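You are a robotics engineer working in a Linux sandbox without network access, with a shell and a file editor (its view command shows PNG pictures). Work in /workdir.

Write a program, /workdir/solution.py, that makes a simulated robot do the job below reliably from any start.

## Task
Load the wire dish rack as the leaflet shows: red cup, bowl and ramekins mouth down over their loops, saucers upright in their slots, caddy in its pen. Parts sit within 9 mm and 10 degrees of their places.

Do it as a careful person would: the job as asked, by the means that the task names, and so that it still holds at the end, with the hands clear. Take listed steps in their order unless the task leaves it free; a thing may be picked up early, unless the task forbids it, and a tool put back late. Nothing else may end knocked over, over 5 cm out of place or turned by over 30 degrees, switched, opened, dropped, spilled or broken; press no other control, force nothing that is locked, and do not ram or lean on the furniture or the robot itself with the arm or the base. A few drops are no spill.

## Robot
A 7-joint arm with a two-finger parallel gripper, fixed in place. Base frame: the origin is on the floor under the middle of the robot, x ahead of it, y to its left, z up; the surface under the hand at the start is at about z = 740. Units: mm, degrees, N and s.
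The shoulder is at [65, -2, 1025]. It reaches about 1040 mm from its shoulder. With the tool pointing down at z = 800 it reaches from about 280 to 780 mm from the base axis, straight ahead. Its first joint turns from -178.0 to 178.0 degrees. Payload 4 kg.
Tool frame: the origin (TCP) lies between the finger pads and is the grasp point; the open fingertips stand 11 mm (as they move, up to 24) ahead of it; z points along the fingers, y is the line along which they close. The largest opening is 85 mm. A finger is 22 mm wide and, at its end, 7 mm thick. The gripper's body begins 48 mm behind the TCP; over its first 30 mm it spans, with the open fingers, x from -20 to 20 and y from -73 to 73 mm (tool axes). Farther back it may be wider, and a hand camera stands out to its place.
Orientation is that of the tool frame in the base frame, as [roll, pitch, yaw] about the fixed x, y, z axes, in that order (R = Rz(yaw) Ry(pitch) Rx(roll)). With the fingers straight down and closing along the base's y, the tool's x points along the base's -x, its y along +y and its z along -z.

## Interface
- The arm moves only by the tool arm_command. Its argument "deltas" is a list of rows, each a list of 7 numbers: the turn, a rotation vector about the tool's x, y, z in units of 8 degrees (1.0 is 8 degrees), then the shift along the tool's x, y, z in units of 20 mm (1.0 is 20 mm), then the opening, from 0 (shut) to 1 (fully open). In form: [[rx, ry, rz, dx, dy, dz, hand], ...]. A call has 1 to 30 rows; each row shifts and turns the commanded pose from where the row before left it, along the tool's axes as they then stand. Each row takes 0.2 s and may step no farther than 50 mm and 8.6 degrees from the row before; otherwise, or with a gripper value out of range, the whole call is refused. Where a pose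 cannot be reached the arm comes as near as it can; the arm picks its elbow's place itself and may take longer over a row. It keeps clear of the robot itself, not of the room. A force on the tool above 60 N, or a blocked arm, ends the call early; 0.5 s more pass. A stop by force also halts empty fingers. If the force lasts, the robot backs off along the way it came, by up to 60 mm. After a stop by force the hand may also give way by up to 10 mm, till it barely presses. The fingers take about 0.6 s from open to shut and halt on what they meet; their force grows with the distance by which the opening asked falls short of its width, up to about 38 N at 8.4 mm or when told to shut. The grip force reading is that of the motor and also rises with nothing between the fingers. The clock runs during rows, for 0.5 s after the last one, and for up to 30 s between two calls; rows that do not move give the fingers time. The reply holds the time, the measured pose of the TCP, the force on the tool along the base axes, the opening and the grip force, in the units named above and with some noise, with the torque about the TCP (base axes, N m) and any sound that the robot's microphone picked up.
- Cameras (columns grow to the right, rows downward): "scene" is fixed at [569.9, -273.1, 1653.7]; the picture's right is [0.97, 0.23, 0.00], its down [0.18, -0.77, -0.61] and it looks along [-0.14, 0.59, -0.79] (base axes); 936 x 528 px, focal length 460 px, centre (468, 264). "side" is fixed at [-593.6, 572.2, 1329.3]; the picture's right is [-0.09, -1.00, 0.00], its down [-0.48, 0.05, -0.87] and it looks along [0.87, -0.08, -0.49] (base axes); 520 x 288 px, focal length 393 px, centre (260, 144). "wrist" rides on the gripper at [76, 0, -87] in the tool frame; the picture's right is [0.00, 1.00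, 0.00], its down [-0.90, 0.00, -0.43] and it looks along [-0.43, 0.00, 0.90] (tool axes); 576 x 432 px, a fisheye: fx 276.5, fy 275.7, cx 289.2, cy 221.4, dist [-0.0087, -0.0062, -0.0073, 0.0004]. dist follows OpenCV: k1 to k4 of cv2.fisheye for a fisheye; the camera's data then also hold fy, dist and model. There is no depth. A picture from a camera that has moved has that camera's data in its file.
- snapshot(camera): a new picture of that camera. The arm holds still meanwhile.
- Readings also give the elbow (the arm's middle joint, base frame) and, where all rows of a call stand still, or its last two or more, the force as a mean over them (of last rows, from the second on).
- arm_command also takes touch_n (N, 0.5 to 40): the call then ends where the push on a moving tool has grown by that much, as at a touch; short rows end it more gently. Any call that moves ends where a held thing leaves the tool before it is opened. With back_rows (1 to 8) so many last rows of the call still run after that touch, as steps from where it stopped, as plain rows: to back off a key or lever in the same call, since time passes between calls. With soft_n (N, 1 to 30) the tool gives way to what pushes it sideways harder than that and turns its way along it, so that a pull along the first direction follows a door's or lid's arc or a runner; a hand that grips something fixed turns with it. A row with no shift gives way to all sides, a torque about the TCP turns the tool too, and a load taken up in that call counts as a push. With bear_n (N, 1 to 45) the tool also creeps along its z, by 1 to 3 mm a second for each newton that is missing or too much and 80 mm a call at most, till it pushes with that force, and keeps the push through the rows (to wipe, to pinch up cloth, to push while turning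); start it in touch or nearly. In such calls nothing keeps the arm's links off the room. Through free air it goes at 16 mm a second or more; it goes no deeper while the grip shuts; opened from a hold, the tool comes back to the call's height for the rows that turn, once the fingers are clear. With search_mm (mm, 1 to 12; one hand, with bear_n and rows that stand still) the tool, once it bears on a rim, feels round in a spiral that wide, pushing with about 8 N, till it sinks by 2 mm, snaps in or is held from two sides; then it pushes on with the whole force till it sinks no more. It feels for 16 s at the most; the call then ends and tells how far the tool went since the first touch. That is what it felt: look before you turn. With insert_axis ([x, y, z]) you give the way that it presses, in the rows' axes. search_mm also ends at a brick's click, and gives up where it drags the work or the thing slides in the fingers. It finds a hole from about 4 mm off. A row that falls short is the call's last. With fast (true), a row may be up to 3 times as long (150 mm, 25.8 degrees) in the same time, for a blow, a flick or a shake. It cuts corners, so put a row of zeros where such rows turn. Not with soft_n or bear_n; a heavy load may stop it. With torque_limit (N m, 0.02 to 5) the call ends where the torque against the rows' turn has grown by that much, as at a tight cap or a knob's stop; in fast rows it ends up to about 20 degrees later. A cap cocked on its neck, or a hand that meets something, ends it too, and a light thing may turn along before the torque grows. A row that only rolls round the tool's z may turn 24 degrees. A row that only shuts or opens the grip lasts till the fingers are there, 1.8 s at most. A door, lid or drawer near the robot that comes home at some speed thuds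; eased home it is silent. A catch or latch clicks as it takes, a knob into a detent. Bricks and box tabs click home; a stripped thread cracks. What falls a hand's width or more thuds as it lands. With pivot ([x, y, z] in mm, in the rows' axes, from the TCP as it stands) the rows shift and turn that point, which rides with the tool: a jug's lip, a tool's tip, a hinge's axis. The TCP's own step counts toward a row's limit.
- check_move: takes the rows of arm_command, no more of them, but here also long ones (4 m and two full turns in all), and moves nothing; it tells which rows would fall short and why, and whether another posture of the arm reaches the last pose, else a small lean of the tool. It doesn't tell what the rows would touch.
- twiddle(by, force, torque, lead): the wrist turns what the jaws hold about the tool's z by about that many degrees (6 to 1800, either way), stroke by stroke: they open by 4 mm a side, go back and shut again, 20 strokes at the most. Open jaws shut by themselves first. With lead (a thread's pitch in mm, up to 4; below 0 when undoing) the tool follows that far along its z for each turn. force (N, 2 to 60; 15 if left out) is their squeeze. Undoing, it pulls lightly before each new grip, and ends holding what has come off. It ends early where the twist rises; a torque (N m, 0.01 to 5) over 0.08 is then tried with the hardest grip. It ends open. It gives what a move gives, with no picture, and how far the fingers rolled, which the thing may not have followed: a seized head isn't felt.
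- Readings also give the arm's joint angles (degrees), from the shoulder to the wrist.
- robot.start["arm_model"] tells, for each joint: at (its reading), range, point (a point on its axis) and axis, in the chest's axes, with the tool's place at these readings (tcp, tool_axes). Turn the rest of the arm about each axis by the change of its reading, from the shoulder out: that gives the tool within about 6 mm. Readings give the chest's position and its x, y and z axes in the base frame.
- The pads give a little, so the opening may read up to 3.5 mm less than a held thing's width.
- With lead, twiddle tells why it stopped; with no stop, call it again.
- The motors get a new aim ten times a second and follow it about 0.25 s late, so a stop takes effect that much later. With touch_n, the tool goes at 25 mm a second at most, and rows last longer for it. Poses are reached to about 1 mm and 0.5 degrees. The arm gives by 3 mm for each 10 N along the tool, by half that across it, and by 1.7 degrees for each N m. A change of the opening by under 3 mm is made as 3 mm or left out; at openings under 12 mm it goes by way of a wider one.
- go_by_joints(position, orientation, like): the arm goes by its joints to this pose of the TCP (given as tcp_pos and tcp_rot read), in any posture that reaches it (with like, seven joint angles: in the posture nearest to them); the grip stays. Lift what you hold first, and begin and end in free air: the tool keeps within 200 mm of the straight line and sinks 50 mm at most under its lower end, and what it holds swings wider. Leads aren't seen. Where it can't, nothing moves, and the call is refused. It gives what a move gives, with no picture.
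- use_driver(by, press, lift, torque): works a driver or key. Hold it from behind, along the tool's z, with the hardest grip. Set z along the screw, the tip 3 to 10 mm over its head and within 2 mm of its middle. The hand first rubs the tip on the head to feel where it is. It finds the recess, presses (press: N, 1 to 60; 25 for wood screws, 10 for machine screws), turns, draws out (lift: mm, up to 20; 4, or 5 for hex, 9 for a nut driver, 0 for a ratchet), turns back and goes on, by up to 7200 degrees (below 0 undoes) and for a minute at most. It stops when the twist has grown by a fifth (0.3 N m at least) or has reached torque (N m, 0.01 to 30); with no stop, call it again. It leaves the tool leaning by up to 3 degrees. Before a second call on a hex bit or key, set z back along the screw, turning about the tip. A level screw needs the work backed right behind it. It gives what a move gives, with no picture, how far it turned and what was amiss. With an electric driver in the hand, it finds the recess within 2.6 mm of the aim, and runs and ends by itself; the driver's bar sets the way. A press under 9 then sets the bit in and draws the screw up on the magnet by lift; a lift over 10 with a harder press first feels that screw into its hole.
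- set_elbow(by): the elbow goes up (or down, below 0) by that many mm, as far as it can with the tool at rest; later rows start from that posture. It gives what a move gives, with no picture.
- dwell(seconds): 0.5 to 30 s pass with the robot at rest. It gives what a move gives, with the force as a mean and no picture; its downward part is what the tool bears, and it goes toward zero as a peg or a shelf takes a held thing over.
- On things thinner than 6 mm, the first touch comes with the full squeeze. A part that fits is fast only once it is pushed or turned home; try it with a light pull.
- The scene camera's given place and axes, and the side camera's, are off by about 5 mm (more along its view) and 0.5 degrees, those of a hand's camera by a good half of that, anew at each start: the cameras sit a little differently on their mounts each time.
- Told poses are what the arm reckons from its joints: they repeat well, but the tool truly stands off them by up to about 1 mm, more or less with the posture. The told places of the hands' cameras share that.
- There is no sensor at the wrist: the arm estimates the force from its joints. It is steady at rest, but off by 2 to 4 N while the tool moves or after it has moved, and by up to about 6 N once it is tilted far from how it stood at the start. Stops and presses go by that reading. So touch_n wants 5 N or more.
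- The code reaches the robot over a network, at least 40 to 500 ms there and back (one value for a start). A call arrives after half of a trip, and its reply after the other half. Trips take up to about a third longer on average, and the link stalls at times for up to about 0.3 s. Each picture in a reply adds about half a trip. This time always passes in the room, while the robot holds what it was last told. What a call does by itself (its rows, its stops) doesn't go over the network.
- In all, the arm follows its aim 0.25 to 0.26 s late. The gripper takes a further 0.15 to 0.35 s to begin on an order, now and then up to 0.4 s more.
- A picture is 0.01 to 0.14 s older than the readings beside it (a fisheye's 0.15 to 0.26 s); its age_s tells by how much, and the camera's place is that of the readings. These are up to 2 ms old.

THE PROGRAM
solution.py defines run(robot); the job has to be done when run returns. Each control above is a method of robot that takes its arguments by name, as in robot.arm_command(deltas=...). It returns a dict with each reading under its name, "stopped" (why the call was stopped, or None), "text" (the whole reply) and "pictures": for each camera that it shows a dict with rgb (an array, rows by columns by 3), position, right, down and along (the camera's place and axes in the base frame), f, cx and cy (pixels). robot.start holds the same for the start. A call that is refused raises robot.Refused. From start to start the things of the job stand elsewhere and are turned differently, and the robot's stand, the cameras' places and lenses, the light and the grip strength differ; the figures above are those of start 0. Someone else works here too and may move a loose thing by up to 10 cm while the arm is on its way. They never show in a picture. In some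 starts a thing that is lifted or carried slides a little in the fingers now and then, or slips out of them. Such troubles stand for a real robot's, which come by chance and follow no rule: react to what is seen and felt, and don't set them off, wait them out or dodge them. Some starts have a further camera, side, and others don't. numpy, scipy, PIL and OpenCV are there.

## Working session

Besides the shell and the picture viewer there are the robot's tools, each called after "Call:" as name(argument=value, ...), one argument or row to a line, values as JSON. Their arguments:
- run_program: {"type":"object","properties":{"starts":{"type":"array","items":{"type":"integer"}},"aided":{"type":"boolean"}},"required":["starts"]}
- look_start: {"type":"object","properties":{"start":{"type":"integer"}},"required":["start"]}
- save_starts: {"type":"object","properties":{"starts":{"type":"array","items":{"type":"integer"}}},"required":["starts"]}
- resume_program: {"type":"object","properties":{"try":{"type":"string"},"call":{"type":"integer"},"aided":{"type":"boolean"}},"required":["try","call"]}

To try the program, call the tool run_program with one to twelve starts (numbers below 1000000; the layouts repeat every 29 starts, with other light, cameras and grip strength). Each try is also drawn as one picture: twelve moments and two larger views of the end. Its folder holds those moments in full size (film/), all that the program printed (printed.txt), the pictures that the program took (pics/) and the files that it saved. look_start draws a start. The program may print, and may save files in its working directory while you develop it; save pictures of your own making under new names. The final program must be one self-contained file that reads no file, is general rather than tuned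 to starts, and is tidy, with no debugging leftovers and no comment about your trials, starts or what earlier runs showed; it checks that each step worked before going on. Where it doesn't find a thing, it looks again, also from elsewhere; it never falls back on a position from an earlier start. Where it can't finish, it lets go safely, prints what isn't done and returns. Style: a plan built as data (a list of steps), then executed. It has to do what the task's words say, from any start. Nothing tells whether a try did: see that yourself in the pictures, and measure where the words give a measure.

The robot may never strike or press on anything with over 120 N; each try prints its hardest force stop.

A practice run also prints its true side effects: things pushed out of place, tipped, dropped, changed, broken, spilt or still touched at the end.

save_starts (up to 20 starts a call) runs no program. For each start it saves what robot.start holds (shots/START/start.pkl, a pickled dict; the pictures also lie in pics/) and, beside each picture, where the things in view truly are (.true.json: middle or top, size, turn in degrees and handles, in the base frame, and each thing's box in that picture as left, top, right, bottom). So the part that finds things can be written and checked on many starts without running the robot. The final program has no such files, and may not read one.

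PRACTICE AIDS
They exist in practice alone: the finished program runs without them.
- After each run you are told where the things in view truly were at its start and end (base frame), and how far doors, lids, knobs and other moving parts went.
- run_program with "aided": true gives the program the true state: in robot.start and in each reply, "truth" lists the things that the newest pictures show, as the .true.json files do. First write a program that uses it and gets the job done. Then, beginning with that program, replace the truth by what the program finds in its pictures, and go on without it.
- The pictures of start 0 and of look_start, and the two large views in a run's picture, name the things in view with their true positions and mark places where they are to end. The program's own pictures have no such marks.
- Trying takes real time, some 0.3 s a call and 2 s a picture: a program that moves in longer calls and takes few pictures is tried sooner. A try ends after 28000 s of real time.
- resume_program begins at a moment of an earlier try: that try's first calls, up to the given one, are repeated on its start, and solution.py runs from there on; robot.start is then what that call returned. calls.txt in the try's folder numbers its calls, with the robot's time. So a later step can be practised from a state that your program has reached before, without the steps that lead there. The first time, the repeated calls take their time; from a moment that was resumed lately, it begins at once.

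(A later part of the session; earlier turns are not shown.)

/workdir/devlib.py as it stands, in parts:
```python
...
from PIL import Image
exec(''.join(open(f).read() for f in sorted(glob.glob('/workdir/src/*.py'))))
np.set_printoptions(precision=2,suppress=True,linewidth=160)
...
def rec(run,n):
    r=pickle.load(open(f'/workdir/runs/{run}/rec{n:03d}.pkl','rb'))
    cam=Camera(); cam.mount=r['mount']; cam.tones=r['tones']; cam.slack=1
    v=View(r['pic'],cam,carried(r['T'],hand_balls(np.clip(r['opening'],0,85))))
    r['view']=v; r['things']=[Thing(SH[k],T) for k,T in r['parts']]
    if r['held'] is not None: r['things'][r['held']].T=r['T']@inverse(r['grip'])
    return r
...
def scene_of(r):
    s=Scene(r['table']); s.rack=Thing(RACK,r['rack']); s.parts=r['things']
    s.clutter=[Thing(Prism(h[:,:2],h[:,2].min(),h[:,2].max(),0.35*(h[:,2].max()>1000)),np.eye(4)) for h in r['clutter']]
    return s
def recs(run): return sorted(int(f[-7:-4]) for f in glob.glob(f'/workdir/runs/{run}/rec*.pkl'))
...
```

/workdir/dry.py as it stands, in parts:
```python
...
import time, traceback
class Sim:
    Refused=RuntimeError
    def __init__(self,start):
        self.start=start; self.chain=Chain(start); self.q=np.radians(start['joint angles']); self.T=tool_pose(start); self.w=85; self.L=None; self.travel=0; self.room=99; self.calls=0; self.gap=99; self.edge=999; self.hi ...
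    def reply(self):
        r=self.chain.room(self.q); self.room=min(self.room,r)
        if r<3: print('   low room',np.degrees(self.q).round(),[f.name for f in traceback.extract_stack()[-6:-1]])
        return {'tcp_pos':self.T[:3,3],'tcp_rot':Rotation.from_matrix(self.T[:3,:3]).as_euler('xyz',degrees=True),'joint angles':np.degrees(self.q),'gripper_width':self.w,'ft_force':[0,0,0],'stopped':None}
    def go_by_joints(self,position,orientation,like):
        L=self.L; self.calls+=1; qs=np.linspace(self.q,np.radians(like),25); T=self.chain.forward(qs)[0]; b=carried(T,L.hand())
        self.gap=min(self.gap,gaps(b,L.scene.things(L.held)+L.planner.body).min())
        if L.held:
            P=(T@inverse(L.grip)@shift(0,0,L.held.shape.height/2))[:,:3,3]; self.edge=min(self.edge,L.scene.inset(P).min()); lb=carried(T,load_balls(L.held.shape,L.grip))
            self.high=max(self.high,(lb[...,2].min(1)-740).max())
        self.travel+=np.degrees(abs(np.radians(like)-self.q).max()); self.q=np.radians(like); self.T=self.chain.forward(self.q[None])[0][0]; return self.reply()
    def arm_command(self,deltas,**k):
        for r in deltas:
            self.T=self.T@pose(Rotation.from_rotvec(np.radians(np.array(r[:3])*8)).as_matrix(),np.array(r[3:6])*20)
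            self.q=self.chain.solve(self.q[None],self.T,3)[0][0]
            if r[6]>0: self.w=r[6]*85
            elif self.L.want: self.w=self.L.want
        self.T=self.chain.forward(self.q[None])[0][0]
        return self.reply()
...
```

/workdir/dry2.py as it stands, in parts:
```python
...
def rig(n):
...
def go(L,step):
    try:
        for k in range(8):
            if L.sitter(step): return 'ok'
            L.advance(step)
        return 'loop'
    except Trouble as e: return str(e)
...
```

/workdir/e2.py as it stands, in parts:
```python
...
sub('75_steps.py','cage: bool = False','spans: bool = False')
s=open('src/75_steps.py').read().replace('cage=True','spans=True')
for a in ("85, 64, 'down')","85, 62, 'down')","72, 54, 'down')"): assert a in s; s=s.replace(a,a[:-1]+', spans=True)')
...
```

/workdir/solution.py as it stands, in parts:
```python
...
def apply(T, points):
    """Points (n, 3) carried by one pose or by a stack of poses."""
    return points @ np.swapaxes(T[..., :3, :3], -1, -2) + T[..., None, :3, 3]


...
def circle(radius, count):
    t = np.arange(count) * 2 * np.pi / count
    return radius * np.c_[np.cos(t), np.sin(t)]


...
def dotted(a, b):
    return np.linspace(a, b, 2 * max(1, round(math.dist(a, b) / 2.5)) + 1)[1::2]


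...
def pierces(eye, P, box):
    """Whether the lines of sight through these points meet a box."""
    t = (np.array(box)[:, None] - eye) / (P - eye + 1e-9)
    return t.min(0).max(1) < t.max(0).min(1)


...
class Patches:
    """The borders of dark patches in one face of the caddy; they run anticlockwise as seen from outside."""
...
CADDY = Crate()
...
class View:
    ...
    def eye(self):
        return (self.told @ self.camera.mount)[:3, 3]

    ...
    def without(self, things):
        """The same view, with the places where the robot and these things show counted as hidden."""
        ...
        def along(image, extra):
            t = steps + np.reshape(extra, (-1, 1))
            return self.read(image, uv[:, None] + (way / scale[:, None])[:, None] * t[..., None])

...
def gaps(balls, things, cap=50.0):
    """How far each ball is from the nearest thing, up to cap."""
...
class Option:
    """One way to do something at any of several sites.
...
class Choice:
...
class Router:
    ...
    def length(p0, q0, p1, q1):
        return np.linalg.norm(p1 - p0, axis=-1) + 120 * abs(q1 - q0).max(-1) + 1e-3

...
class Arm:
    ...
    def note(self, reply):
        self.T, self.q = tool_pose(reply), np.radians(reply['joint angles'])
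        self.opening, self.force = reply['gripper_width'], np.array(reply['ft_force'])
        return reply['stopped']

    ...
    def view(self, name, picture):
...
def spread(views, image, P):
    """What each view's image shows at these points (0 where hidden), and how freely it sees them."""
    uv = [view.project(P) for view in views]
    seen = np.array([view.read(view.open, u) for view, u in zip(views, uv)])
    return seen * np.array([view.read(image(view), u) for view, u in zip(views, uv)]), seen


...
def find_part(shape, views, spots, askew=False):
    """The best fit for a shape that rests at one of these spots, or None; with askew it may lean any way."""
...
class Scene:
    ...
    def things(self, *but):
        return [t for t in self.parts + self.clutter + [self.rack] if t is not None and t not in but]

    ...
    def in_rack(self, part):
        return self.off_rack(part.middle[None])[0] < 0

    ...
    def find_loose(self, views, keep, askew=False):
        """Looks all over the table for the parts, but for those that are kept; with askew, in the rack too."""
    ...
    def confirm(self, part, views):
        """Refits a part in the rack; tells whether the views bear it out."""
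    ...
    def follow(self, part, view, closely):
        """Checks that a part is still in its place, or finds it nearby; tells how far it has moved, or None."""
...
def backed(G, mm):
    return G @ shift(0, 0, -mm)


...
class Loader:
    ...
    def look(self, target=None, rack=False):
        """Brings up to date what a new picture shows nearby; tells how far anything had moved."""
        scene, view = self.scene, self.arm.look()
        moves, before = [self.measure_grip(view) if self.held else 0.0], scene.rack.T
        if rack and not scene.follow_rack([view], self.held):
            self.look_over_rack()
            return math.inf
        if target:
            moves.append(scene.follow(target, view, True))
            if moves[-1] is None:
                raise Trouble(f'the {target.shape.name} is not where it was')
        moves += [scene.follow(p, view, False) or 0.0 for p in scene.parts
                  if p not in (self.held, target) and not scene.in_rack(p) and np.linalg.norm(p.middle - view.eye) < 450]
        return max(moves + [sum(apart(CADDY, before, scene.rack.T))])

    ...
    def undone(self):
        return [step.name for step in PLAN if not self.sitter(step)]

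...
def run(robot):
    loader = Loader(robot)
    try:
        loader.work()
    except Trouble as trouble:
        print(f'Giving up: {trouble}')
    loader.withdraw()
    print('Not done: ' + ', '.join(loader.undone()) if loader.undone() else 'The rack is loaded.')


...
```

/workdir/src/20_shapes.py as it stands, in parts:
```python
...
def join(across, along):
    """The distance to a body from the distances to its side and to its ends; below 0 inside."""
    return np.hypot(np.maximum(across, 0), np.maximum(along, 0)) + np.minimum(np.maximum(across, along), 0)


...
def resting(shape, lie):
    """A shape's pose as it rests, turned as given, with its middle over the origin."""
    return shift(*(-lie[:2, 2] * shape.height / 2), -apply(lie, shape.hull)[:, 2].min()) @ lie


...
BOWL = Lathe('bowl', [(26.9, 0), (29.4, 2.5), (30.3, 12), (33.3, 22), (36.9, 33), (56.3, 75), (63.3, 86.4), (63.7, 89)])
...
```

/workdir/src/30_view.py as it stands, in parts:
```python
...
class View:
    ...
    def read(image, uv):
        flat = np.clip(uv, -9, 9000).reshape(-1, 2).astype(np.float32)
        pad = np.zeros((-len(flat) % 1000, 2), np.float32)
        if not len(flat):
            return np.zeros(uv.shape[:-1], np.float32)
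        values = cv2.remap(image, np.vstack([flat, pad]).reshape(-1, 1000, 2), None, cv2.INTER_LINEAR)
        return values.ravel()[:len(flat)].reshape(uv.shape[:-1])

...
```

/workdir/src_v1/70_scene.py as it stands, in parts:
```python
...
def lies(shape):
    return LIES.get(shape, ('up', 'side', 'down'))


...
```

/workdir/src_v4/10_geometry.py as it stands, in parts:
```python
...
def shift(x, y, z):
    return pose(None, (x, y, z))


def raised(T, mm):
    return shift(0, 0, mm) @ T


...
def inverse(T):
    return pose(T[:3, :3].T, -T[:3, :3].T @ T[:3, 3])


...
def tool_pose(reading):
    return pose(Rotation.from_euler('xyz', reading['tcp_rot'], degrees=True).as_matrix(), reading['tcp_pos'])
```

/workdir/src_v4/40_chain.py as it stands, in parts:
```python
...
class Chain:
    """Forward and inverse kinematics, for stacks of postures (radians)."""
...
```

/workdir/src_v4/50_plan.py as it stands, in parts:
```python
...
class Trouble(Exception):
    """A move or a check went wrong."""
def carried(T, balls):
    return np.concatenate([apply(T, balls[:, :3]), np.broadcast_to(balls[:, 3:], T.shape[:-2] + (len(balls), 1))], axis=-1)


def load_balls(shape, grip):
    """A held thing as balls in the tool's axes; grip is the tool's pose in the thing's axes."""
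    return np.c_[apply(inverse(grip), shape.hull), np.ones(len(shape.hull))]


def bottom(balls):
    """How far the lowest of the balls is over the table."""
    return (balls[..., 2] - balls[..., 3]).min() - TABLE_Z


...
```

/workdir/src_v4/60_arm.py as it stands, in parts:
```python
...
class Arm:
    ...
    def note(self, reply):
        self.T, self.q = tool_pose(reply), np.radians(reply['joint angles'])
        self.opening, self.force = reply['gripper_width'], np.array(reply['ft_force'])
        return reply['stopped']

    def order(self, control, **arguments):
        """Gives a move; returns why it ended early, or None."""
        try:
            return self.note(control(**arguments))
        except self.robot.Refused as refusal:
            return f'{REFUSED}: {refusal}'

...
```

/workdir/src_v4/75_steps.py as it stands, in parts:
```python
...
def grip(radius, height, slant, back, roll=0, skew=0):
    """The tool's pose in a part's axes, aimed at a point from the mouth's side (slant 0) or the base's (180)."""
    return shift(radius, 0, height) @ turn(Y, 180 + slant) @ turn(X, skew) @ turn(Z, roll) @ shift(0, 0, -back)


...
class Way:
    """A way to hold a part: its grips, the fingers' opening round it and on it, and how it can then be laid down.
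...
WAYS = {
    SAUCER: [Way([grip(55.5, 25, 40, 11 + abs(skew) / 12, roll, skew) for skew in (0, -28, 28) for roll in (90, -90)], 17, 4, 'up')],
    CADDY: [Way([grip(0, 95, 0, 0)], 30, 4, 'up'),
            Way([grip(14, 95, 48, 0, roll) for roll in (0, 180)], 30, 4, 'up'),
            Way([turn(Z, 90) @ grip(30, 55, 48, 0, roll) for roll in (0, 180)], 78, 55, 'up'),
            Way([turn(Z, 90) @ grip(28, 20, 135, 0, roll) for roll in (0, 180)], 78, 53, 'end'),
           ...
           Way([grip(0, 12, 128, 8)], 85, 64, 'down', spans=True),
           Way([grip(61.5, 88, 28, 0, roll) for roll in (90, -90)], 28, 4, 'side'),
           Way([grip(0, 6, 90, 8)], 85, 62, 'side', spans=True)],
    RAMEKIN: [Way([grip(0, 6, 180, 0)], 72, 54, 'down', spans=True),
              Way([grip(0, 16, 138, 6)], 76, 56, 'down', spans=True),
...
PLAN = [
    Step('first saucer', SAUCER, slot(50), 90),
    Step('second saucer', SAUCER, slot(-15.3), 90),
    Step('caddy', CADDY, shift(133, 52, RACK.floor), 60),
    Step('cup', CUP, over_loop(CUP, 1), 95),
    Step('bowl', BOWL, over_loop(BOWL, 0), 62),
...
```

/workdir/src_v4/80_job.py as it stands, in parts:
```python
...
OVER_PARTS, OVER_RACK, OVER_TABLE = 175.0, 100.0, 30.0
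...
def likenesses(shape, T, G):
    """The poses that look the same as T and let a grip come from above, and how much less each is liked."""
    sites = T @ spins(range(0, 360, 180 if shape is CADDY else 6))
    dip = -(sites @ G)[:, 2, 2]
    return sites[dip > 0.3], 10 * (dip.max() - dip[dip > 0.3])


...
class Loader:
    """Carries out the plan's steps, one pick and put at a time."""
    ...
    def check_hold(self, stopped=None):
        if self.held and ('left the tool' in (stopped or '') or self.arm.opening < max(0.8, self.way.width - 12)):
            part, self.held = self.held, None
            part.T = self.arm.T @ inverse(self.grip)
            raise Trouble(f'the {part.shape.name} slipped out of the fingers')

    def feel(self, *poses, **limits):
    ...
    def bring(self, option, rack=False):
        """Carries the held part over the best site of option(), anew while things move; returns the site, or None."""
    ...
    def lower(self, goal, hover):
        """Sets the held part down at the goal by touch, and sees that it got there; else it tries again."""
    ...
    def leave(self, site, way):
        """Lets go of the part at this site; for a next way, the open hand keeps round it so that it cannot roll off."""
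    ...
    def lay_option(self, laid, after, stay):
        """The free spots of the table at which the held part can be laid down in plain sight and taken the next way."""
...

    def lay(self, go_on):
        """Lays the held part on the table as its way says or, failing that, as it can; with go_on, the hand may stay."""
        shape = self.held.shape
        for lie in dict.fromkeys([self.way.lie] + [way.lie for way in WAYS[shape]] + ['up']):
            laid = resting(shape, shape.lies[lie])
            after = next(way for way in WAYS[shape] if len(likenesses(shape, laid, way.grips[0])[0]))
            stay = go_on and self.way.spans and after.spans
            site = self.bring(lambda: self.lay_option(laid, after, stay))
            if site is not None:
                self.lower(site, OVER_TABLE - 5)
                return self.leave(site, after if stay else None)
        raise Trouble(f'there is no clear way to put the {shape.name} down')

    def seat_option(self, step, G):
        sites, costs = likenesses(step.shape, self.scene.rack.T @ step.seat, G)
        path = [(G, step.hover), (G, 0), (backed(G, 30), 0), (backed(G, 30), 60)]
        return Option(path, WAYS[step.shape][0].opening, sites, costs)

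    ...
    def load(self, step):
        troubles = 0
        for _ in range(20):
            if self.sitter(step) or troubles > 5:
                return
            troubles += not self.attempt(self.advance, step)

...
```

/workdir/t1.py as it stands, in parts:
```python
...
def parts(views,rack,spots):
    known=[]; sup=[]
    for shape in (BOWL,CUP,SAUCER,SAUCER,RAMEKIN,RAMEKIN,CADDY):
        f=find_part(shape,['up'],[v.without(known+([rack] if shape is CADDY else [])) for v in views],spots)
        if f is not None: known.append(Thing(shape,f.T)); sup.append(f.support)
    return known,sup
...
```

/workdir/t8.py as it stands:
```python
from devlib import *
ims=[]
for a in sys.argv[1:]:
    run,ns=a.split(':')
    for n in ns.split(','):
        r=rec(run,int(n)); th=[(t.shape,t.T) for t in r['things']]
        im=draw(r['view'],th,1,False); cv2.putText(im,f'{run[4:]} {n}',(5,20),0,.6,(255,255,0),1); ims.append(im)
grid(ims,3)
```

```bash
cd /workdir; cp -r src src_v5; python - <<'E'
import re
p='src/75_steps.py'; s=open(p).read()
old="""           Way([grip(61.5, 88, 28, 0, roll) for roll in (90, -90)], 28, 4, 'side'),
           Way([grip(0, 6, 90, 8)], 85, 62, 'side', spans=True)],
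"""
new="""           Way([grip(0, 6, 90, 8)], 85, 62, 'side', spans=True),
           Way([grip(61.5, 88, 28, 0, roll) for roll in (90, -90)], 28, 4, 'side')],
"""
assert old in s; open(p,'w').write(s.replace(old,new))
p='src/80_job.py'; s=open(p).read()
a=s.index("    def lay(self, go_on):"); b=s.index("    def seat_option(")
new='''    def layings(self):
        """The poses in which the held part could rest, each with a way to take it next; those that gain most come first."""
        shape, ways = self.held.shape, WAYS[self.held.shape]
        for lie in dict.fromkeys([self.way.lie] + [way.lie for way in ways] + ['up']):
            laid = resting(shape, shape.lies[lie])
            able = [way for way in ways if len(likenesses(shape, laid, way.grips[0])[0])]
            for after in [way for way in able if ways.index(way) < ways.index(self.way)] or able[:1]:
                yield laid, after

    def lay(self, go_on):
        """Lays the held part on the table as its way says or, failing that, as it can; with go_on, the hand may stay."""
        for laid, after in self.layings():
            stay = go_on and self.way.spans and after.spans
            site = self.bring(lambda: self.lay_option(laid, after, stay))
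            if site is not None:
                self.lower(site, OVER_TABLE - 5)
                return self.leave(site, after if stay else None)
        raise Trouble(f'there is no clear way to put the {self.held.shape.name} down')

'''
open(p,'w').write(s[:a]+new+s[b:])
E
cat > t31.py <<'E'
from dry2 import *
for n in (212,230,300):
  for drop in (0,1):
    n=min(recs('013_start67'),key=lambda k:abs(k-n))
    start=pickle.load(open('runs/013_start67/start.pkl','rb'))
    sim,L,ways=rig(9); r=rec('013_start67',n); s=scene_of(r); L.scene=s
    sim.chain=L.arm.chain=L.planner.chain=Chain(start); sim.q=np.radians(start['joint angles']); sim.T=tool_pose(start); L.arm.note(sim.reply())
    b=[p for p in s.parts if p.shape is BOWL][0]; b.T[2,3]=740
    if drop: s.parts[-1].T=shift(-60,60,0)@s.parts[-1].T
    print(n,go(L,PLAN[4]),ways,round(sim.gap),round(sim.room))
E
python t31.py 2>&1 | tail; (timeout 500 python dry.py $(seq 0 2 28) > o1.txt 2>&1 &  timeout 500 python dry.py $(seq 1 2 27) > o2.txt 2>&1; wait); cat o1.txt o2.txt | cut -c1-230 | head -40
```

```text
211 ok [3, 1, 0] 13 14
211 ok [3, 1, 0] 13 14
230 ok [3, 1, 0] 13 14
230 ok [3, 1, 0] 13 14
299 ok [3, 1, 0] 13 14
299 ok [3, 1, 0] 13 14
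0 |sau 1 1^11 |sau 2 1^11 |cad 1 0^14 |cup 0 4^3 1^3 0^11 |bow 0 7^11 1 1^3 0^13 |ram 2 3^3 1^3 1^13 |ram 1 2^3 1^3 1^13 room 7 gap 9 edge 104 calls 75 travel 2340 t 24 slow 2.1
2 |sau 1 1^11 |sau 1 1^11 |cad 0 1^16 |cup 1 3^8 1^3 0^11 |bow 0 3^3 2 1^3 1^8 |ram 1 2^3 1^3 1^13 |ram 1 1^3 1^3 1^13 room 13 gap 13 edge 105 calls 72 travel 2370 t 16 slow 1.3
4 |sau 1 1^11 |sau 1 1^11 |cad 1 1^7 |cup 0 2^4 1^3 0^11 |bow 0 3^3 1 1^6 1^11 |ram 2 1^3 1^3 0^8 |ram 1 1^3 1^3 0^8 room 6 gap 11 edge 113 calls 68 travel 2460 t 17 slow 1.2
6 |sau 2 1^11 |sau 1 1^11 |cad 1 0^16 |cup 0 3^4 1^3 0^11 |bow 0 7^14 1 1^3 0^8 |ram 3 3^3 1^3 0^8 |ram 2 2^3 1^3 1^8 room 8 gap 14 edge 100 calls 76 travel 2216 t 24 slow 2.5
8 |sau 1 1^11 |sau 1 1^11 |cad 1 0^14 |cup 1 3^4 1^3 0^11 |bow 0 7^3 3 1^5 0^8 |ram 3 3^3 1^3 0^13 |ram 1 2^3 1^3 1^13 room 10 gap 11 edge 96 calls 74 travel 2117 t 16 slow 1.4
10 |sau 1 1^11 |sau 1 1^11 |cad 0 0^14 |cup 0 3^5 1^3 0^11 |bow 1 2^3 1 1^3 0^8 |ram 2 2^3 1^3 0^8 |ram 1 1^3 1^3 1^8 room 9 gap 13 edge 112 calls 74 travel 2251 t 12 slow 0.6
12 |sau 2 1^11 |sau 1 1^11 |cad 0 0^14 |cup 0 3^3 1^6 0^11 |bow 0 2^3 1 1^3 0^8 |ram 1 2^4 1^3 0^13 |ram 1 1^3 1^3 1^13 room 12 gap 15 edge 118 calls 71 travel 2151 t 11 slow 0.7
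14 |sau 1 1^11 |sau 1 1^11 |cad 0 0^14 |cup 1 3^8 1^3 0^11 |bow 0 2^3 1 1^5 1^8 |ram 2 1^3 1^3 1^13 |ram 1 1^3 1^3 1^13 room 9 gap 13 edge 61 calls 76 travel 2340 t 12 slow 0.9
16 |sau 2 1^11 |sau 1 1^11 |cad 0 0^16 |cup 0 2^3 1^3 0^11 |bow 0 2^3 1 1^3 0^8 |ram 2 2^3 1^3 0^13 |ram 1 1^3 1^3 1^13 room 12 gap 13 edge 124 calls 76 travel 2157 t 11 slow 0.8
18 |sau 1 1^11 |sau 1 1^11 |cad 1 1^11 |cup 0 4^8 1^3 0^11 |bow 0 3^3 1 1^3 0^8 |ram 1 2^6 1^3 0^13 |ram 1 1^3 1^3 1^8 room 13 gap 13 edge 81 calls 73 travel 2105 t 11 slow 0.7
20 |sau 2 1^11 |sau 1 1^11 |cad 0 0^16 |cup 0 5^9 1^3 0^11 |bow 0 2^3 1 1^3 1^8 |ram 1 2^3 1^3 1^13 |ram 1 1^3 1^3 1^13 room 6 gap 9 edge 116 calls 76 travel 2252 t 11 slow 1.0
22 |sau 2 1^11 |sau 1 1^11 |cad 1 0^8 |cup 0 3^3 1^3 0^11 |bow 0 6^3 2 1^5 0^8 |ram 3 3^3 1^3 0^8 |ram 1 1^3 1^3 1^8 room 9 gap 14 edge 85 calls 72 travel 2156 t 15 slow 1.2
24 |sau 3 3^11 |sau 6 3^11 |cad 0 1^8 |cup 0 3^8 1^3 1^11 |bow 0 2^3 1 1^5 0^8 |ram 1 2^3 1^3 0^8 |ram 0 1^3 1^3 2^8 room 10 gap 14 edge 62 calls 76 travel 2014 t 11 slow 1.1
26 |sau 1 1^11 |sau 1 1^11 |cad 1 1^8 |cup 0 3^6 1^3 1^16 |bow 1 3^3 1 1^3 1^8 |ram 2 2^3 1^3 1^8 |ram 1 1^3 1^3 1^8 room 8 gap 8 edge 126 calls 64 travel 2488 t 10 slow 0.7
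28 |sau 1 1^11 |sau 1 1^11 |cad 0 0^14 |cup 0 2^3 1^3 0^11 |bow 0 2^3 1 1^3 0^8 |ram 2 2^3 1^3 0^13 |ram 1 1^3 1^3 1^8 room 8 gap 13 edge 79 calls 79 travel 2152 t 9 slow 0.5
1 |sau 1 1^11 |sau 1 1^11 |cad 0 1^11 |cup 0 2^6 1^3 0^11 |bow 0 2^3 1 1^3 0^8 |ram 2 1^3 1^3 0^8 |ram 1 1^3 1^3 1^8 room 11 gap 13 edge 94 calls 76 travel 2209 t 17 slow 1.2
3 |sau 2 1^11 |sau 1 1^11 |cad 0 1^16 |cup 0 2^4 1^3 0^11 |bow 1 2^3 1 1^3 0^8 |ram 2 2^3 1^3 1^8 |ram 1 1^3 1^3 1^8 room 13 gap 13 edge 95 calls 74 travel 2083 t 15 slow 0.8
5 |sau 2 1^11 |sau 2 1^11 |cad 0 0^16 |cup 0 1^3 1^3 0^11 |bow 0 2^3 1 1^3 0^8 |ram 2 2^6 1^3 1^8 |ram 1 1^3 1^3 1^8 room 13 gap 13 edge 58 calls 75 travel 2168 t 15 slow 0.7
7 |sau 2 1^11 |sau 1 1^14 |cad 1 0^11 |cup 0 6^8 1^3 0^16 |bow 0 7^19 1 1^4 0^8 |ram 3 3^3 1^3 0^8 |ram 1 2^4 1^3 1^8 room 12 gap 14 edge 106 calls 86 travel 2104 t 26 slow 2.5
9 |sau 2 1^11 |sau 1 1^11 |cad 0 1^16 |cup 0 4^6 1^3 1^11 |bow 0 10^3 3 2^3 0^8 |ram 1 4^3 1^3 1^13 |ram 1 1^3 1^3 0^13 room 11 gap 13 edge 36 calls 69 travel 2100 t 15 slow 1.0
11 |sau 1 1^11 |sau 1 1^11 |cad 1 0^11 |cup 0 1^3 1^3 0^11 |bow 0 3^3 1 1^3 0^8 |ram 1 2^3 1^3 1^13 |ram 1 1^3 1^3 1^13 room 12 gap 14 edge 115 calls 65 travel 2179 t 10 slow 0.6
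13 |sau 2 1^11 |sau 1 1^14 |cad 1 0^14 |cup 0 1^3 1^3 0^11 |bow 0 3^3 1 1^3 0^8 |ram 1 1^3 1^3 1^13 |ram 1 1^3 1^3 1^13 room 15 gap 15 edge 112 calls 73 travel 2195 t 11 slow 0.7
15 |sau 2 1^11 |sau 2 1^11 |cad 1 0^11 |cup 0 5^8 1^3 0^16 |bow 0 5^3 2 2^5 0^8 |ram 2 3^3 1^3 1^13 |ram 2 2^3 1^3 1^8 room 7 gap 7 edge 96 calls 83 travel 2042 t 17 slow 1.8
17 |sau 2 1^11 |sau 1 1^11 |cad 1 0^14 |cup 0 2^6 1^3 0^11 |bow 0 2^3 1 1^6 0^8 |ram 1 2^3 1^3 0^8 |ram 1 1^3 1^3 1^8 room 10 gap 12 edge 83 calls 73 travel 2058 t 11 slow 0.8
19 |sau 1 1^11 |sau 1 1^11 |cad 0 0^16 |cup 0 4^6 1^3 0^11 |bow 0 3^3 1 1^3 0^8 |ram 2 2^3 1^3 0^13 |ram 1 1^3 1^3 1^13 room 12 gap 13 edge 134 calls 72 travel 2066 t 11 slow 0.7
21 |sau 2 1^11 |sau 1 1^11 |cad 0 1^11 |cup 0 1^3 1^3 0^11 |bow 0 3^3 1 1^3 1^8 |ram 2 1^3 1^3 3^13 |ram 1 1^3 1^3 2^13 room 8 gap 14 edge 114 calls 69 travel 2338 t 11 slow 0.6
23 |sau 6 6^11 |sau 8 8^11 |cad 1 0^8 |cup 1 2^3 1^3 2^11 |bow 1 2^3 1 1^5 0^16 |ram 1 1^3 1^3 1^13 |ram 0 1^3 1^3 1^10 room 7 gap 9 edge 83 calls 71 travel 2538 t 11 slow 0.6
25 |sau 1 1^11 |sau 1 1^14 |cad 0 1^16 |cup 0 6^11 1^3 0^16 |bow 1 2^3 1 1^3 0^8 |ram 1 2^3 1^3 0^13 |ram 1 1^3 1^3 1^13 room 10 gap 13 edge 108 calls 82 travel 2152 t 12 slow 1.3
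27 |sau 2 1^11 |sau 1 1^14 |cad 1 1^16 |cup 0 5^8 1^3 0^11 |bow 0 5^3 2 2^3 0^8 |ram 3 3^3 1^3 0^8 |ram 1 1^3 1^3 0^8 room 12 gap 14 edge 82 calls 73 travel 2378 t 13 slow 1.1
```

```bash
cd /workdir; cat dev/force.py; cat > dev/force2.py <<'E'


# ======== development: the bowl may not go straight from the rim grip to the base grip
_layings = Loader.layings
def _new_layings(self):
    for laid, after in _layings(self):
        if self.way is WAYS[BOWL][3] and after is WAYS[BOWL][1]: continue
        yield laid, after
Loader.layings = _new_layings
E
sed -e "s#^class Sim:#exec(open('dev/force2.py').read())\nclass Sim:#" dry.py > dry3.py
(timeout 500 python dry3.py $(seq 0 2 28) > o1.txt 2>&1 &  timeout 500 python dry3.py $(seq 1 2 27) > o2.txt 2>&1; wait); cat o1.txt o2.txt | sed -e 's/|sau.*|bow/bow/' -e 's/|ram.*room/room/' | cut -c1-130 | head -40
```

```text
_script = {}
_approach, _lay = Loader.approach, Loader.lay
def _f_approach(self, part, step):
    if not _script:
        x = self.scene.rack.T[:2, 3]; near = lambda *c: any(np.linalg.norm(x - p) < 6 for p in c)
        _script[CADDY] = [(1, 'side'), (5, None)] if near((370, 303)) else [(1, 'side')] if near((469, -169)) else [(2, 'end'), (4, None)] if near((447, 312)) else [(2, 'end')] if near((463, -201)) else []
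    s = _script.get(part.shape)
    if not s: return _approach(self, part, step)
    k, lie = s.pop(0); old = WAYS[part.shape]; way = copy.copy(old[k]); way.lie = lie or way.lie
    _say('FORCED', part.shape.name, k, way.lie)
    WAYS[part.shape] = [Way([], 0, 0, ''), way]
    try: return _approach(self, part, step)
    finally: WAYS[part.shape] = old
Loader.approach = _f_approach
0 bow 0 4^3 [-0] 1 1^3 2^4 0^8 room 7 gap 14 edge 104 calls 72 travel 2138 t 17 slow 1.6
2 bow 0 1^3 [-0] 1 1^3 1^4 1^8 room 14 gap 13 edge 105 calls 72 travel 2363 t 14 slow 1.2
4 bow 0 2^3 [-0] 1 1^3 1^4 0^11 room 12 gap 10 edge 113 calls 68 travel 2362 t 15 slow 1.0
6 bow 0 3^3 [-0] 0 1^3 1^3 0^8 room 8 gap 14 edge 100 calls 75 travel 2245 t 21 slow 2.1
8 bow 0 3^3 [-0] 0 1^3 1^3 0^8 room 10 gap 14 edge 96 calls 75 travel 1849 t 17 slow 1.4
10 bow 1 2^3 2 1^3 0^8 room 9 gap 14 edge 112 calls 74 travel 2250 t 13 slow 0.7
12 bow 0 2^3 2 1^3 0^8 room 16 gap 13 edge 118 calls 73 travel 2303 t 12 slow 0.7
14 bow 0 1^3 3 1^3 1^8 room 12 gap 13 edge 61 calls 74 travel 2351 t 13 slow 1.0
16 bow 0 2^3 2 1^3 0^8 room 17 gap 13 edge 124 calls 77 travel 2162 t 13 slow 0.9
18 bow 0 2^3 5 1^3 0^8 room 13 gap 14 edge 88 calls 74 travel 2079 t 12 slow 0.7
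20 bow 0 1^3 4 1^3 1^8 room 12 gap 13 edge 116 calls 74 travel 2261 t 12 slow 1.1
22 bow 0 3^3 [-0] 0 1^3 1^3 0^8 room 9 gap 14 edge 85 calls 69 travel 2127 t 16 slow 1.4
24 bow 0 2^3 3 1^3 0^8 room 10 gap 13 edge 62 calls 77 travel 1997 t 13 slow 1.1
26 bow 1 2^3 [-0] 1 1^3 1^4 0^11 room 15 gap 10 edge 129 calls 68 travel 2550 t 13 slow 1.0
28 bow 0 2^3 1 1^3 0^8 room 7 gap 13 edge 79 calls 77 travel 2156 t 11 slow 0.5
1 bow 0 2^3 2 1^3 0^8 room 13 gap 13 edge 94 calls 75 travel 2195 t 14 slow 1.0
3 bow 1 2^3 [-0] 1 1^3 1^3 0^8 room 13 gap 13 edge 95 calls 76 travel 2194 t 14 slow 0.7
5 bow 0 2^3 2 1^3 0^8 room 14 gap 13 edge 58 calls 75 travel 2151 t 13 slow 0.7
7 bow 0 3^3 [-0] 0 1^3 2^4 0^8 room 12 gap 13 edge 107 calls 77 travel 2011 t 21 slow 2.5
9 bow 0 4^3 [-0] 1 1^3 2^4 0^8 room 11 gap 13 edge 36 calls 70 travel 2113 t 17 slow 1.2
11 bow 0 2^3 1 1^3 1^8 room 16 gap 14 edge 115 calls 65 travel 2350 t 12 slow 0.6
13 bow 0 2^3 [-0] 1 1^3 1^3 0^8 room 18 gap 13 edge 112 calls 76 travel 2278 t 13 slow 0.7
15 bow 0 3^3 [-0] 1 2^3 2^3 0^8 room 13 gap 13 edge 96 calls 79 travel 2086 t 19 slow 2.3
17 bow 0 2^3 3 1^3 0^8 room 12 gap 13 edge 83 calls 71 travel 2127 t 13 slow 0.9
19 bow 0 2^3 7 1^6 0^8 room 4 gap 13 edge 134 calls 74 travel 2140 t 12 slow 0.8
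21 bow 0 2^3 [-0] 1 1^3 1^3 1^8 room 8 gap 15 edge 114 calls 71 travel 2233 t 13 slow 0.7
23 bow 1 2^3 2 1^3 0^16 room 7 gap 14 edge 83 calls 72 travel 2471 t 12 slow 0.7
25 bow 1 1^3 3 1^6 0^8 room 12 gap 13 edge 112 calls 86 travel 2119 t 13 slow 1.4
27 bow 0 3^3 [-0] 1 1^3 2^3 0^8 room 13 gap 14 edge 97 calls 73 travel 2390 t 16 slow 1.6
```

```bash
cd /workdir; awk '{n=substr($1,2)+0; if (n>=150 && n<=186) print}' runs/013_start79/log.txt | sed -e 's/   */ /g' | cut -c1-190 | head -60; python t8.py 013_start79:$(python -c "
from devlib import *
print(','.join(str(n) for n in recs('013_start79') if 157<=n<=176))")
```

```text
[150 304s] measure_grip cup sup 1.00 vis 0.76 d 1.1 1.4 err [1.3 0.5 3.8] tilt 89/85 w 69.9
[150 304s] lower 
[153 307s] measure_grip cup sup 1.00 vis 0.75 d 3.4 2.6 err [0.8 0.6 4.1] tilt 91/88 w 69.9
[153 307s] release
[154 310s] fingers (75.9, 85) -> 85.1 cpu 0.0
[155 310s] follow cup sup 1.00 vis 0.89 d 5.6 0.7 err [ 0.4 1.2 -0.2] tilt 88/88 
[155 310s] pick cup cup
[157 314s] follow cup sup 0.99 vis 1.00 d 0.9 0.4 err [-0.3 1.1 -0.7] tilt 88/88 
[158 316s] fingers (0,) -> 63.7 cpu 0.0
[160 318s] measure_grip cup sup 0.99 vis 0.85 d 0.8 0.3 err [0.3 0.7 0.4] tilt 88/88 w 63.7
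[160 318s] lay
[162 324s] STOP go_by_joints the held thing left the tool; the commanded pose is now the measured one [] F [0.8, -0.9, 0.7] w 12.9
[162 324s] !! reach Trouble('the cup slipped out of the fingers')
[162 324s] recover 
[163 326s] fingers (85,) -> 85.1 cpu 0.0
[165 329s] survey
[166 330s] reach none cpu 1.3
[166 330s] reach none cpu 1.9
[166 330s] reach none cpu 2.5
[166 330s] reach none cpu 3.0
[166 330s] !! survey Trouble('there is no clear way to a lookout')
[167 339s] survey
[170 351s] reach cost 1.1 site [ 299.7 425. 1120. ] q [60. 24. 0. 62. 0. 94. 84.] dq 2 cpu 0.3
[172 354s] reach cost 0.2 site [ 479.3 201.6 1120. ] q [26. 21. 0. 67. 0. 92. 87.] dq 1 cpu 0.1
[174 357s] reach cost 0.2 site [ 513.3 -83.1 1120. ] q [-10. 20. 0. 68. 0. 92. 91.] dq 1 cpu 0.1
[176 360s] reach cost 0.2 site [ 391.3 -342.5 1120. ] q [-46. 23. 0. 64. 0. 93. 95.] dq 1 cpu 0.1
[177 360s] fit_rack rack sup 0.97 vis 0.53 d 0.4 0.0 err [ 0.5 -0.6 0.5] tilt 0/0 
[177 360s] fit_rack rack sup 0.89 vis 0.56 d 0.5 0.0 err [ 0.5 -0.1 0.2] tilt 0/0 
[177 360s] look_over_rack
[178 363s] reach cost 0.3 site [ 394.5 -101.1 960. ] q [-17. 11. 0. 111. 0. 58. 93.] dq 1 cpu 0.1
[180 369s] reach cost 0.5 site [ 394.5 -101.1 960. ] q [-17. 11. 0. 111. -0. 58. 3.] dq 1 cpu 0.1
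[182 376s] reach cost 0.6 site [ 394.5 -101.1 960. ] q [-17. 11. 0. 111. -0. 58. -87.] dq 3 cpu 0.1
[183 376s] fit_rack rack sup 0.95 vis 0.60 d 0.7 0.0 err [ 1.1 -0. 0.5] tilt 0/0 
[183 376s] fit_rack rack sup 0.91 vis 0.67 d 0.2 0.0 err [1.2 0. 0.7] tilt 0/0 
[183 376s] confirm saucer sup 0.83 vis 0.97 d 0.5 0.1 err [ 1. -0.8 0.7] tilt 86/86 
[183 376s] confirm saucer sup 0.81 vis 0.99 d 0.4 0.1 err [ 1.4 -0.5 -0.2] tilt 85/86 
[183 376s] confirm caddy sup 0.98 vis 0.98 d 1.0 0.5 err [2. 0.7 0.8] tilt 1/0 
[183 376s] pick cup cup
[183 376s] approach cup cup
[184 384s] reach cost 0.4 site [381.3 441.2 885.9] q [ 54. 37. 0. 75. -0. 68. -120.] dq 1 cpu 0.3
[185 384s] follow cup sup 1.00 vis 1.00 d 0.5 0.0 err [0.5 0.8 0. ] tilt 180/180 
```

```bash
cd /workdir; sed -n 160,172p runs/013_start79/calls.txt | cut -c1-330
```

```text
160 318.0 s snapshot
161 321.6 s go_by_joints
162 324.2 s go_by_joints
163 326.1 s arm_command
164 327.7 s arm_command
165 328.6 s arm_command
166 329.6 s arm_command
167 339.4 s arm_command
168 340.3 s arm_command
169 348.7 s go_by_joints
170 350.9 s go_by_joints
171 351.1 s snapshot
172 353.8 s go_by_joints
```

```bash
cd /workdir; python - <<'E'
import glob,re
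p='src/80_job.py'; s=open(p).read()
old="""            part.T = self.arm.T @ inverse(self.grip)
            raise Trouble(f'the {part.shape.name} slipped out of the fingers')
"""
new="""            fall = bottom(carried(self.arm.T, load_balls(part.shape, self.grip)))
            part.T = raised(self.arm.T @ inverse(self.grip), -fall)
            raise Trouble(f'the {part.shape.name} slipped out of the fingers')
"""
assert old in s; open(p,'w').write(s.replace(old,new))
open('src/00_head.py','w').write('''"""Loads the wire dish rack as its leaflet shows.

PLAN lists the parts and their seats in the leaflet's order. The rack and the parts are found by fitting their shapes
to the wrist camera's pictures. A part that has to go in mouth down is turned over in stages, with new grips on the
table. Each part is lowered by touch and seen in its seat before the next is begun; after a slip, or where a thing is
not where it was, everything is found anew.
"""

''')
for f in sorted(glob.glob('src/*.py'))[1:]:
    s=open(f).read().strip('\n')+'\n'
    if not f.endswith('10_geometry.py'): s='\n\n'+s
    open(f,'w').write(s)
E
cat src/*.py > v/final.py; python -m pyflakes v/final.py 2>&1 | head; python -m vulture v/final.py 2>&1 | head -3; awk 'length>120' v/final.py | wc -l;  awk 'length>130' v/final.py | wc -l; python - <<'E'
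import re,collections,ast
s=open('/workdir/v/final.py').read()
c=collections.Counter(re.findall(r'[A-Za-z_]\w*',s))
t=ast.parse(s); names=set()
for n in ast.walk(t):
    if isinstance(n,(ast.FunctionDef,ast.ClassDef)): names.add(n.name)
    elif isinstance(n,ast.Name) and isinstance(n.ctx,ast.Store): names.add(n.id)
    elif isinstance(n,ast.Attribute) and isinstance(n.ctx,ast.Store): names.add(n.attr)
    elif isinstance(n,ast.arg): names.add(n.arg)
    elif isinstance(n,ast.alias): names.add(n.asname or n.name)
print([n for n in names if c[n]<2])
loads={n.attr for n in ast.walk(t) if isinstance(n,ast.Attribute) and isinstance(n.ctx,ast.Load)}
print({n.attr for n in ast.walk(t) if isinstance(n,ast.Attribute) and isinstance(n.ctx,ast.Store)}-loads)
for f in ast.walk(t):
    if isinstance(f,ast.FunctionDef):
        st={n.id for n in ast.walk(f) if isinstance(n,ast.Name) and isinstance(n.ctx,ast.Store)}|{a.arg for a in f.args.args}
        ld={n.id for n in ast.walk(f) if isinstance(n,ast.Name) and isinstance(n.ctx,ast.Load)}
        if st-ld-{'_','self'}: print(f.name,st-ld-{'_','self'})
E
grep -n '.\{121,\}' src/*.py | cut -c1-200
```

```text
python3.13: No module named pyflakes
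python3.13: No module named vulture
27
5
['force']
{'force'}
src/20_shapes.py:115:        rows = np.array([[*p, *unit(b - a)] for outline in outlines for a, b in zip(outline, np.roll(outline, -1, axis=0))
src/20_shapes.py:138:        slots = np.array([[(25.7 + (z + dz) / 32, y + dy, z + dz) for dy, dz in ((-3, 0), (3, 0), (3, 19.6), (-3, 19.6))]
src/20_shapes.py:140:        self.marks = [Patches([rounded_box((25, 47.2), 4, self.rim)], Z), Patches(slots, X), Patches(slots * [-1, -1, 1], -X)]
src/20_shapes.py:153:        clear = ~pierces(eye, P + 3 * N, self.tab) & ~(pierces(eye, P + N, self.body) & (abs(P[:, 1]) < 3) & (P[:, 2] >= self.rim))
src/20_shapes.py:163:    loops = ((-103, -48, 46, 37.5, 25.5), (-125, 73, 82, 19, 15.5), (25, -75, 33.5, 15.3, 12), (115, -75, 33.5, 15.3, 12))
src/20_shapes.py:181:            wires += [('fittings', (x - r + 3, y - s * (r - 3), z), (x + r - 3, y + s * (r - 3), z), 2) for s in (-1, 1)]
src/20_shapes.py:236:STAND = [Thing(Prism(MAST + circle(radius, 16), low, high), np.eye(4)) for radius, low, high in ((28, 700, 1400), (85, 1400, 1600))]
src/30_view.py:78:                cv2.circle(view.open, (round(u), round(v)), round(self.focal[0] * (radius + self.camera.slack) / d + 1), 0, -1)
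src/30_view.py:112:            score = (along(self.blue, -w / 2) + along(self.blue, w / 2)) / 2 - (np.maximum(left, right) + (left + right) / 2) / 2
src/30_view.py:131:            k = np.clip(k + np.argmax([score[rows, k - 1], score[rows, k], score[rows, k + 1]], axis=0) - 1, 1, len(steps) - 2)
src/30_view.py:172:    Support is the share of the visible outline, or of the marks alone, that was found; merit also grows with their length.
src/40_chain.py:76:        centres = np.concatenate([points[:, None, a] + s * (points[:, None, b] - points[:, None, a]) for a, b in ((1, 3), (3, 5))], axis=1)
src/50_plan.py:10:    return np.concatenate([apply(T, balls[:, :3]), np.broadcast_to(balls[:, 3:], T.shape[:-2] + (len(balls), 1))], axis=-1)
src/50_plan.py:119:        return [Choice(costs[k], option, sites[k], first[k]) for k in np.flatnonzero((miss < 2) & (room > 4) & (gap > 12))]
src/50_plan.py:158:        r, t = np.linspace(*radii, count)[:, None, None] + self.SIDES[:, None], np.linspace(*bearings, count)[:, None, None]
src/50_plan.py:186:        strays = np.linalg.norm(p - np.linspace(p[0], p[-1], len(p)), axis=1).max() > 150 or p[:, 2].min() < p[[0, -1], 2].min() - 30
src/65_find.py:82:    colour, seen = spread(views, lambda view: view.inside[shape.colour], apply(poses, middle + grow * (shape.core - middle)))
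src/70_scene.py:57:            found = find_part(shape, [view.without([self.rack]) for view in masked] if shape is CADDY else masked, spots[~inside])
src/70_scene.py:72:        """Refits the rack, and moves what it holds along with it; several views can find it anew. Tells if it was found."""
src/75_steps.py:27:    SAUCER: [Way([grip(55.5, 25, 40, 11 + abs(skew) / 12, roll, skew) for skew in (0, -28, 28) for roll in (90, -90)], 17, 4, 'up')],
src/80_job.py:168:        scene.find_loose(views + close, [p for p in map(self.sitter, PLAN) if p and scene.confirm(p, close)], askew=True)
src/80_job.py:182:                  if p not in (self.held, target) and not scene.in_rack(p) and np.linalg.norm(p.middle - view.eye) < 450]
src/80_job.py:307:        spots = spots[gaps(np.c_[spots + 10 * Z, np.zeros(len(spots))], scene.things(part), 200) > part.shape.radius + 15]
src/80_job.py:321:            sites, costs = np.reshape([take.site for take in takes], (-1, 4, 4)), np.array([take.cost for take in takes])
src/80_job.py:322:        return Option(path + [(backed(self.grip, 45), 0), (backed(self.grip, 45), 80)], self.way.opening, sites, costs, margin)
src/80_job.py:325:        """The poses in which the held part could rest, each with a way to take it next; those that gain most come first."""
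src/80_job.py:334:        """Lays the held part on the table as its way says or, failing that, as it can; with go_on, the hand may stay."""
```

```bash
cd /workdir; python - <<'E'
import glob
def sub(old,new):
    hits=[f for f in glob.glob('src/*.py') if old in open(f).read()]
    assert len(hits)==1 and open(hits[0]).read().count(old)==1,(old,hits)
    s=open(hits[0]).read(); open(hits[0],'w').write(s.replace(old,new))
sub("""        self.opening, self.force = reply['gripper_width'], np.array(reply['ft_force'])
""","""        self.opening = reply['gripper_width']
""")
sub("""for outline in outlines for a, b in zip(outline, np.roll(outline, -1, axis=0))
                         for p in dotted(a, b)])""","""for outline in outlines
                         for a, b in zip(outline, np.roll(outline, -1, axis=0)) for p in dotted(a, b)])""")
sub("""        slots = np.array([[(25.7 + (z + dz) / 32, y + dy, z + dz) for dy, dz in ((-3, 0), (3, 0), (3, 19.6), (-3, 19.6))]
""","""        outline = ((-3, 0), (3, 0), (3, 19.6), (-3, 19.6))
        slots = np.array([[(25.7 + (z + dz) / 32, y + dy, z + dz) for dy, dz in outline]
""")
sub("""Z), Patches(slots, X), Patches(""","""Z),
                      Patches(slots, X), Patches(""")
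sub("""        clear = ~pierces(eye, P + 3 * N, self.tab) & ~(pierces(eye, P + N, self.body) & (abs(P[:, 1]) < 3) & (P[:, 2] >= self.rim))
""","""        on_tab = (abs(P[:, 1]) < 3) & (P[:, 2] >= self.rim)
        clear = ~pierces(eye, P + 3 * N, self.tab) & ~(pierces(eye, P + N, self.body) & on_tab)
""")
sub("""(-125, 73, 82, 19, 15.5), (25, -75""","""(-125, 73, 82, 19, 15.5),
             (25, -75""")
sub("""            wires += [('fittings', (x - r + 3, y - s * (r - 3), z), (x + r - 3, y + s * (r - 3), z), 2) for s in (-1, 1)]
""","""            wires += [('fittings', (x - r + 3, y - d, z), (x + r - 3, y + d, z), 2) for d in (3 - r, r - 3)]
""")
sub("""np.eye(4)) for radius, low, high in ((28""","""np.eye(4))
         for radius, low, high in ((28""")
sub("""                cv2.circle(view.open, (round(u), round(v)), round(self.focal[0] * (radius + self.camera.slack) / d + 1), 0, -1)
""","""                size = round(self.focal[0] * (radius + self.camera.slack) / d + 1)
                cv2.circle(view.open, (round(u), round(v)), size, 0, -1)
""")
sub("""            score = (along(self.blue, -w / 2) + along(self.blue, w / 2)) / 2 - (np.maximum(left, right) + (left + right) / 2) / 2
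""","""            beside = (np.maximum(left, right) + (left + right) / 2) / 2
            score = (along(self.blue, -w / 2) + along(self.blue, w / 2)) / 2 - beside
""")
sub("""            k = np.clip(k + np.argmax([score[rows, k - 1], score[rows, k], score[rows, k + 1]], axis=0) - 1, 1, len(steps) - 2)
""","""            k = np.clip(k + np.argmax([score[rows, k + d] for d in (-1, 0, 1)], axis=0) - 1, 1, len(steps) - 2)
""")
sub("""    Support is the share of the visible outline, or of the marks alone, that was found; merit also grows with their length.
""","""    Support is the share of the visible outline, or of the marks alone, that was found.
    Merit also grows with their length.
""")
sub("""        centres = np.concatenate([points[:, None, a] + s * (points[:, None, b] - points[:, None, a]) for a, b in ((1, 3), (3, 5))], axis=1)
""","""        centres = np.concatenate([points[:, None, a] + s * (points[:, None, b] - points[:, None, a])
                                  for a, b in ((1, 3), (3, 5))], axis=1)
""")
sub("""    return np.concatenate([apply(T, balls[:, :3]), np.broadcast_to(balls[:, 3:], T.shape[:-2] + (len(balls), 1))], axis=-1)
""","""    \"\"\"Balls (x, y, z, radius) carried by one pose or by a stack of poses.\"\"\"
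    radii = np.broadcast_to(balls[:, 3:], T.shape[:-2] + (len(balls), 1))
    return np.concatenate([apply(T, balls[:, :3]), radii], axis=-1)
""")
sub("""        return [Choice(costs[k], option, sites[k], first[k]) for k in np.flatnonzero((miss < 2) & (room > 4) & (gap > 12))]
""","""        through = np.flatnonzero((miss < 2) & (room > 4) & (gap > 12))
        return [Choice(costs[k], option, sites[k], first[k]) for k in through]
""")
sub("""        r, t = np.linspace(*radii, count)[:, None, None] + self.SIDES[:, None], np.linspace(*bearings, count)[:, None, None]
""","""        r = np.linspace(*radii, count)[:, None, None] + self.SIDES[:, None]
        t = np.linspace(*bearings, count)[:, None, None]
""")
sub("""        strays = np.linalg.norm(p - np.linspace(p[0], p[-1], len(p)), axis=1).max() > 150 or p[:, 2].min() < p[[0, -1], 2].min() - 30
""","""        strays = (np.linalg.norm(p - np.linspace(p[0], p[-1], len(p)), axis=1).max() > 150
                  or p[:, 2].min() < p[[0, -1], 2].min() - 30)
""")
sub("""    colour, seen = spread(views, lambda view: view.inside[shape.colour], apply(poses, middle + grow * (shape.core - middle)))
""","""    P = apply(poses, middle + grow * (shape.core - middle))
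    colour, seen = spread(views, lambda view: view.inside[shape.colour], P)
""")
sub("""            found = find_part(shape, [view.without([self.rack]) for view in masked] if shape is CADDY else masked, spots[~inside])
""","""            outside = [view.without([self.rack]) for view in masked] if shape is CADDY else masked
            found = find_part(shape, outside, spots[~inside])
""")
sub('''"""Refits the rack, and moves what it holds along with it; several views can find it anew. Tells if it was found."""''',
    '''"""Refits the rack and moves what it holds with it; several views can find it anew. Tells if it was found."""''')
sub("""roll, skew) for skew in (0, -28, 28) for""","""roll, skew)
                  for skew in (0, -28, 28) for""")
sub("""        scene.find_loose(views + close, [p for p in map(self.sitter, PLAN) if p and scene.confirm(p, close)], askew=True)
""","""        seated = [p for p in map(self.sitter, PLAN) if p and scene.confirm(p, close)]
        scene.find_loose(views + close, seated, askew=True)
""")
sub("""        moves += [scene.follow(p, view, False) or 0.0 for p in scene.parts
                  if p not in (self.held, target) and not scene.in_rack(p) and np.linalg.norm(p.middle - view.eye) < 450]
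""","""        loose = [p for p in scene.parts if p not in (self.held, target) and not scene.in_rack(p)]
        moves += [scene.follow(p, view, False) or 0.0 for p in loose if np.linalg.norm(p.middle - view.eye) < 450]
""")
sub("""        spots = spots[gaps(np.c_[spots + 10 * Z, np.zeros(len(spots))], scene.things(part), 200) > part.shape.radius + 15]
""","""        room = gaps(np.c_[spots + 10 * Z, np.zeros(len(spots))], scene.things(part), 200)
        spots = spots[room > part.shape.radius + 15]
""")
sub("""            sites, costs = np.reshape([take.site for take in takes], (-1, 4, 4)), np.array([take.cost for take in takes])
        return Option(path + [(backed(self.grip, 45), 0), (backed(self.grip, 45), 80)], self.way.opening, sites, costs, margin)
""","""            sites = np.reshape([take.site for take in takes], (-1, 4, 4))
            costs = np.array([take.cost for take in takes])
        away = backed(self.grip, 45)
        return Option(path + [(away, 0), (away, 80)], self.way.opening, sites, costs, margin)
""")
sub('''"""The poses in which the held part could rest, each with a way to take it next; those that gain most come first."""''',
    '''"""The poses in which the held part could rest, each with a way to take it next; the most useful first."""''')
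sub('''"""Lays the held part on the table as its way says or, failing that, as it can; with go_on, the hand may stay."""''',
    '''"""Lays the held part on the table as its way says, or else as it can; with go_on, the hand may stay."""''')
sub("""    print('Not done: ' + ', '.join(loader.undone()) if loader.undone() else 'The rack is loaded.')
""","""    undone = loader.undone()
    print('Not done: ' + ', '.join(undone) if undone else 'The rack is loaded.')
""")
E
cat src/*.py > v/final.py; awk 'length>120' v/final.py | wc -l; python -c "
import ast;ast.parse(open('v/final.py').read())"; python dry.py 9 3 | cut -c1-200; python t17.py 0 2>&1 | tail -5 | cut -c1-200; cat src/*.py dev/hook.py dev/force2.py > solution.py
```

```text
0
9 |sau 2 1^11 |sau 1 1^11 |cad 0 1^16 |cup 0 4^6 1^3 1^11 |bow 0 10^3 3 2^3 0^8 |ram 1 4^3 1^3 1^13 |ram 1 1^3 1^3 0^13 room 11 gap 13 edge 36 calls 69 travel 2100 t 13 slow 1.0
3 |sau 2 1^11 |sau 1 1^11 |cad 0 1^16 |cup 0 2^4 1^3 0^11 |bow 1 2^3 1 1^3 0^8 |ram 2 2^3 1^3 1^8 |ram 1 1^3 1^3 1^8 room 13 gap 13 edge 95 calls 74 travel 2083 t 11 slow 0.6
009_start15 316 7 3s 7 sau 1.3 86/86 | bow 1.5 180/180 | cup 1.1 180/180 | sau 1.5 86/86 | ram 0.9 179/180 | cad 1.5 0/0 | ram 1.2 53/56
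008_start5 405 7 43s 6 sau 0.9 86/86 | sau 6.1 84/86 | cad 1.5 1/0 | bow 5.9 164/163 | ram 6.4 0/0 | ram 350.2 7/0
009_start0 180 7 3s 7 cup 1.9 180/180 | sau 2.8 88/87 | sau 2.6 88/88 | cad 2.2 1/0 | bow 2.9 68/67 | ram 1.1 0/0 | ram 1.0 0/0
011_start73 38 7 11s 7 bow 0.9 0/0 | cup 0.6 0/0 | sau 1.2 0/0 | sau 0.5 0/0 | ram 0.5 0/0 | ram 0.7 0/0 | cad 0.9 0/0
010_start31 59 7 9s 7 sau 1.9 86/86 | bow 1.3 0/0 | cup 0.4 0/0 | sau 0.7 0/0 | ram 1.1 0/0 | ram 0.3 0/0 | cad 0.5 0/0
```

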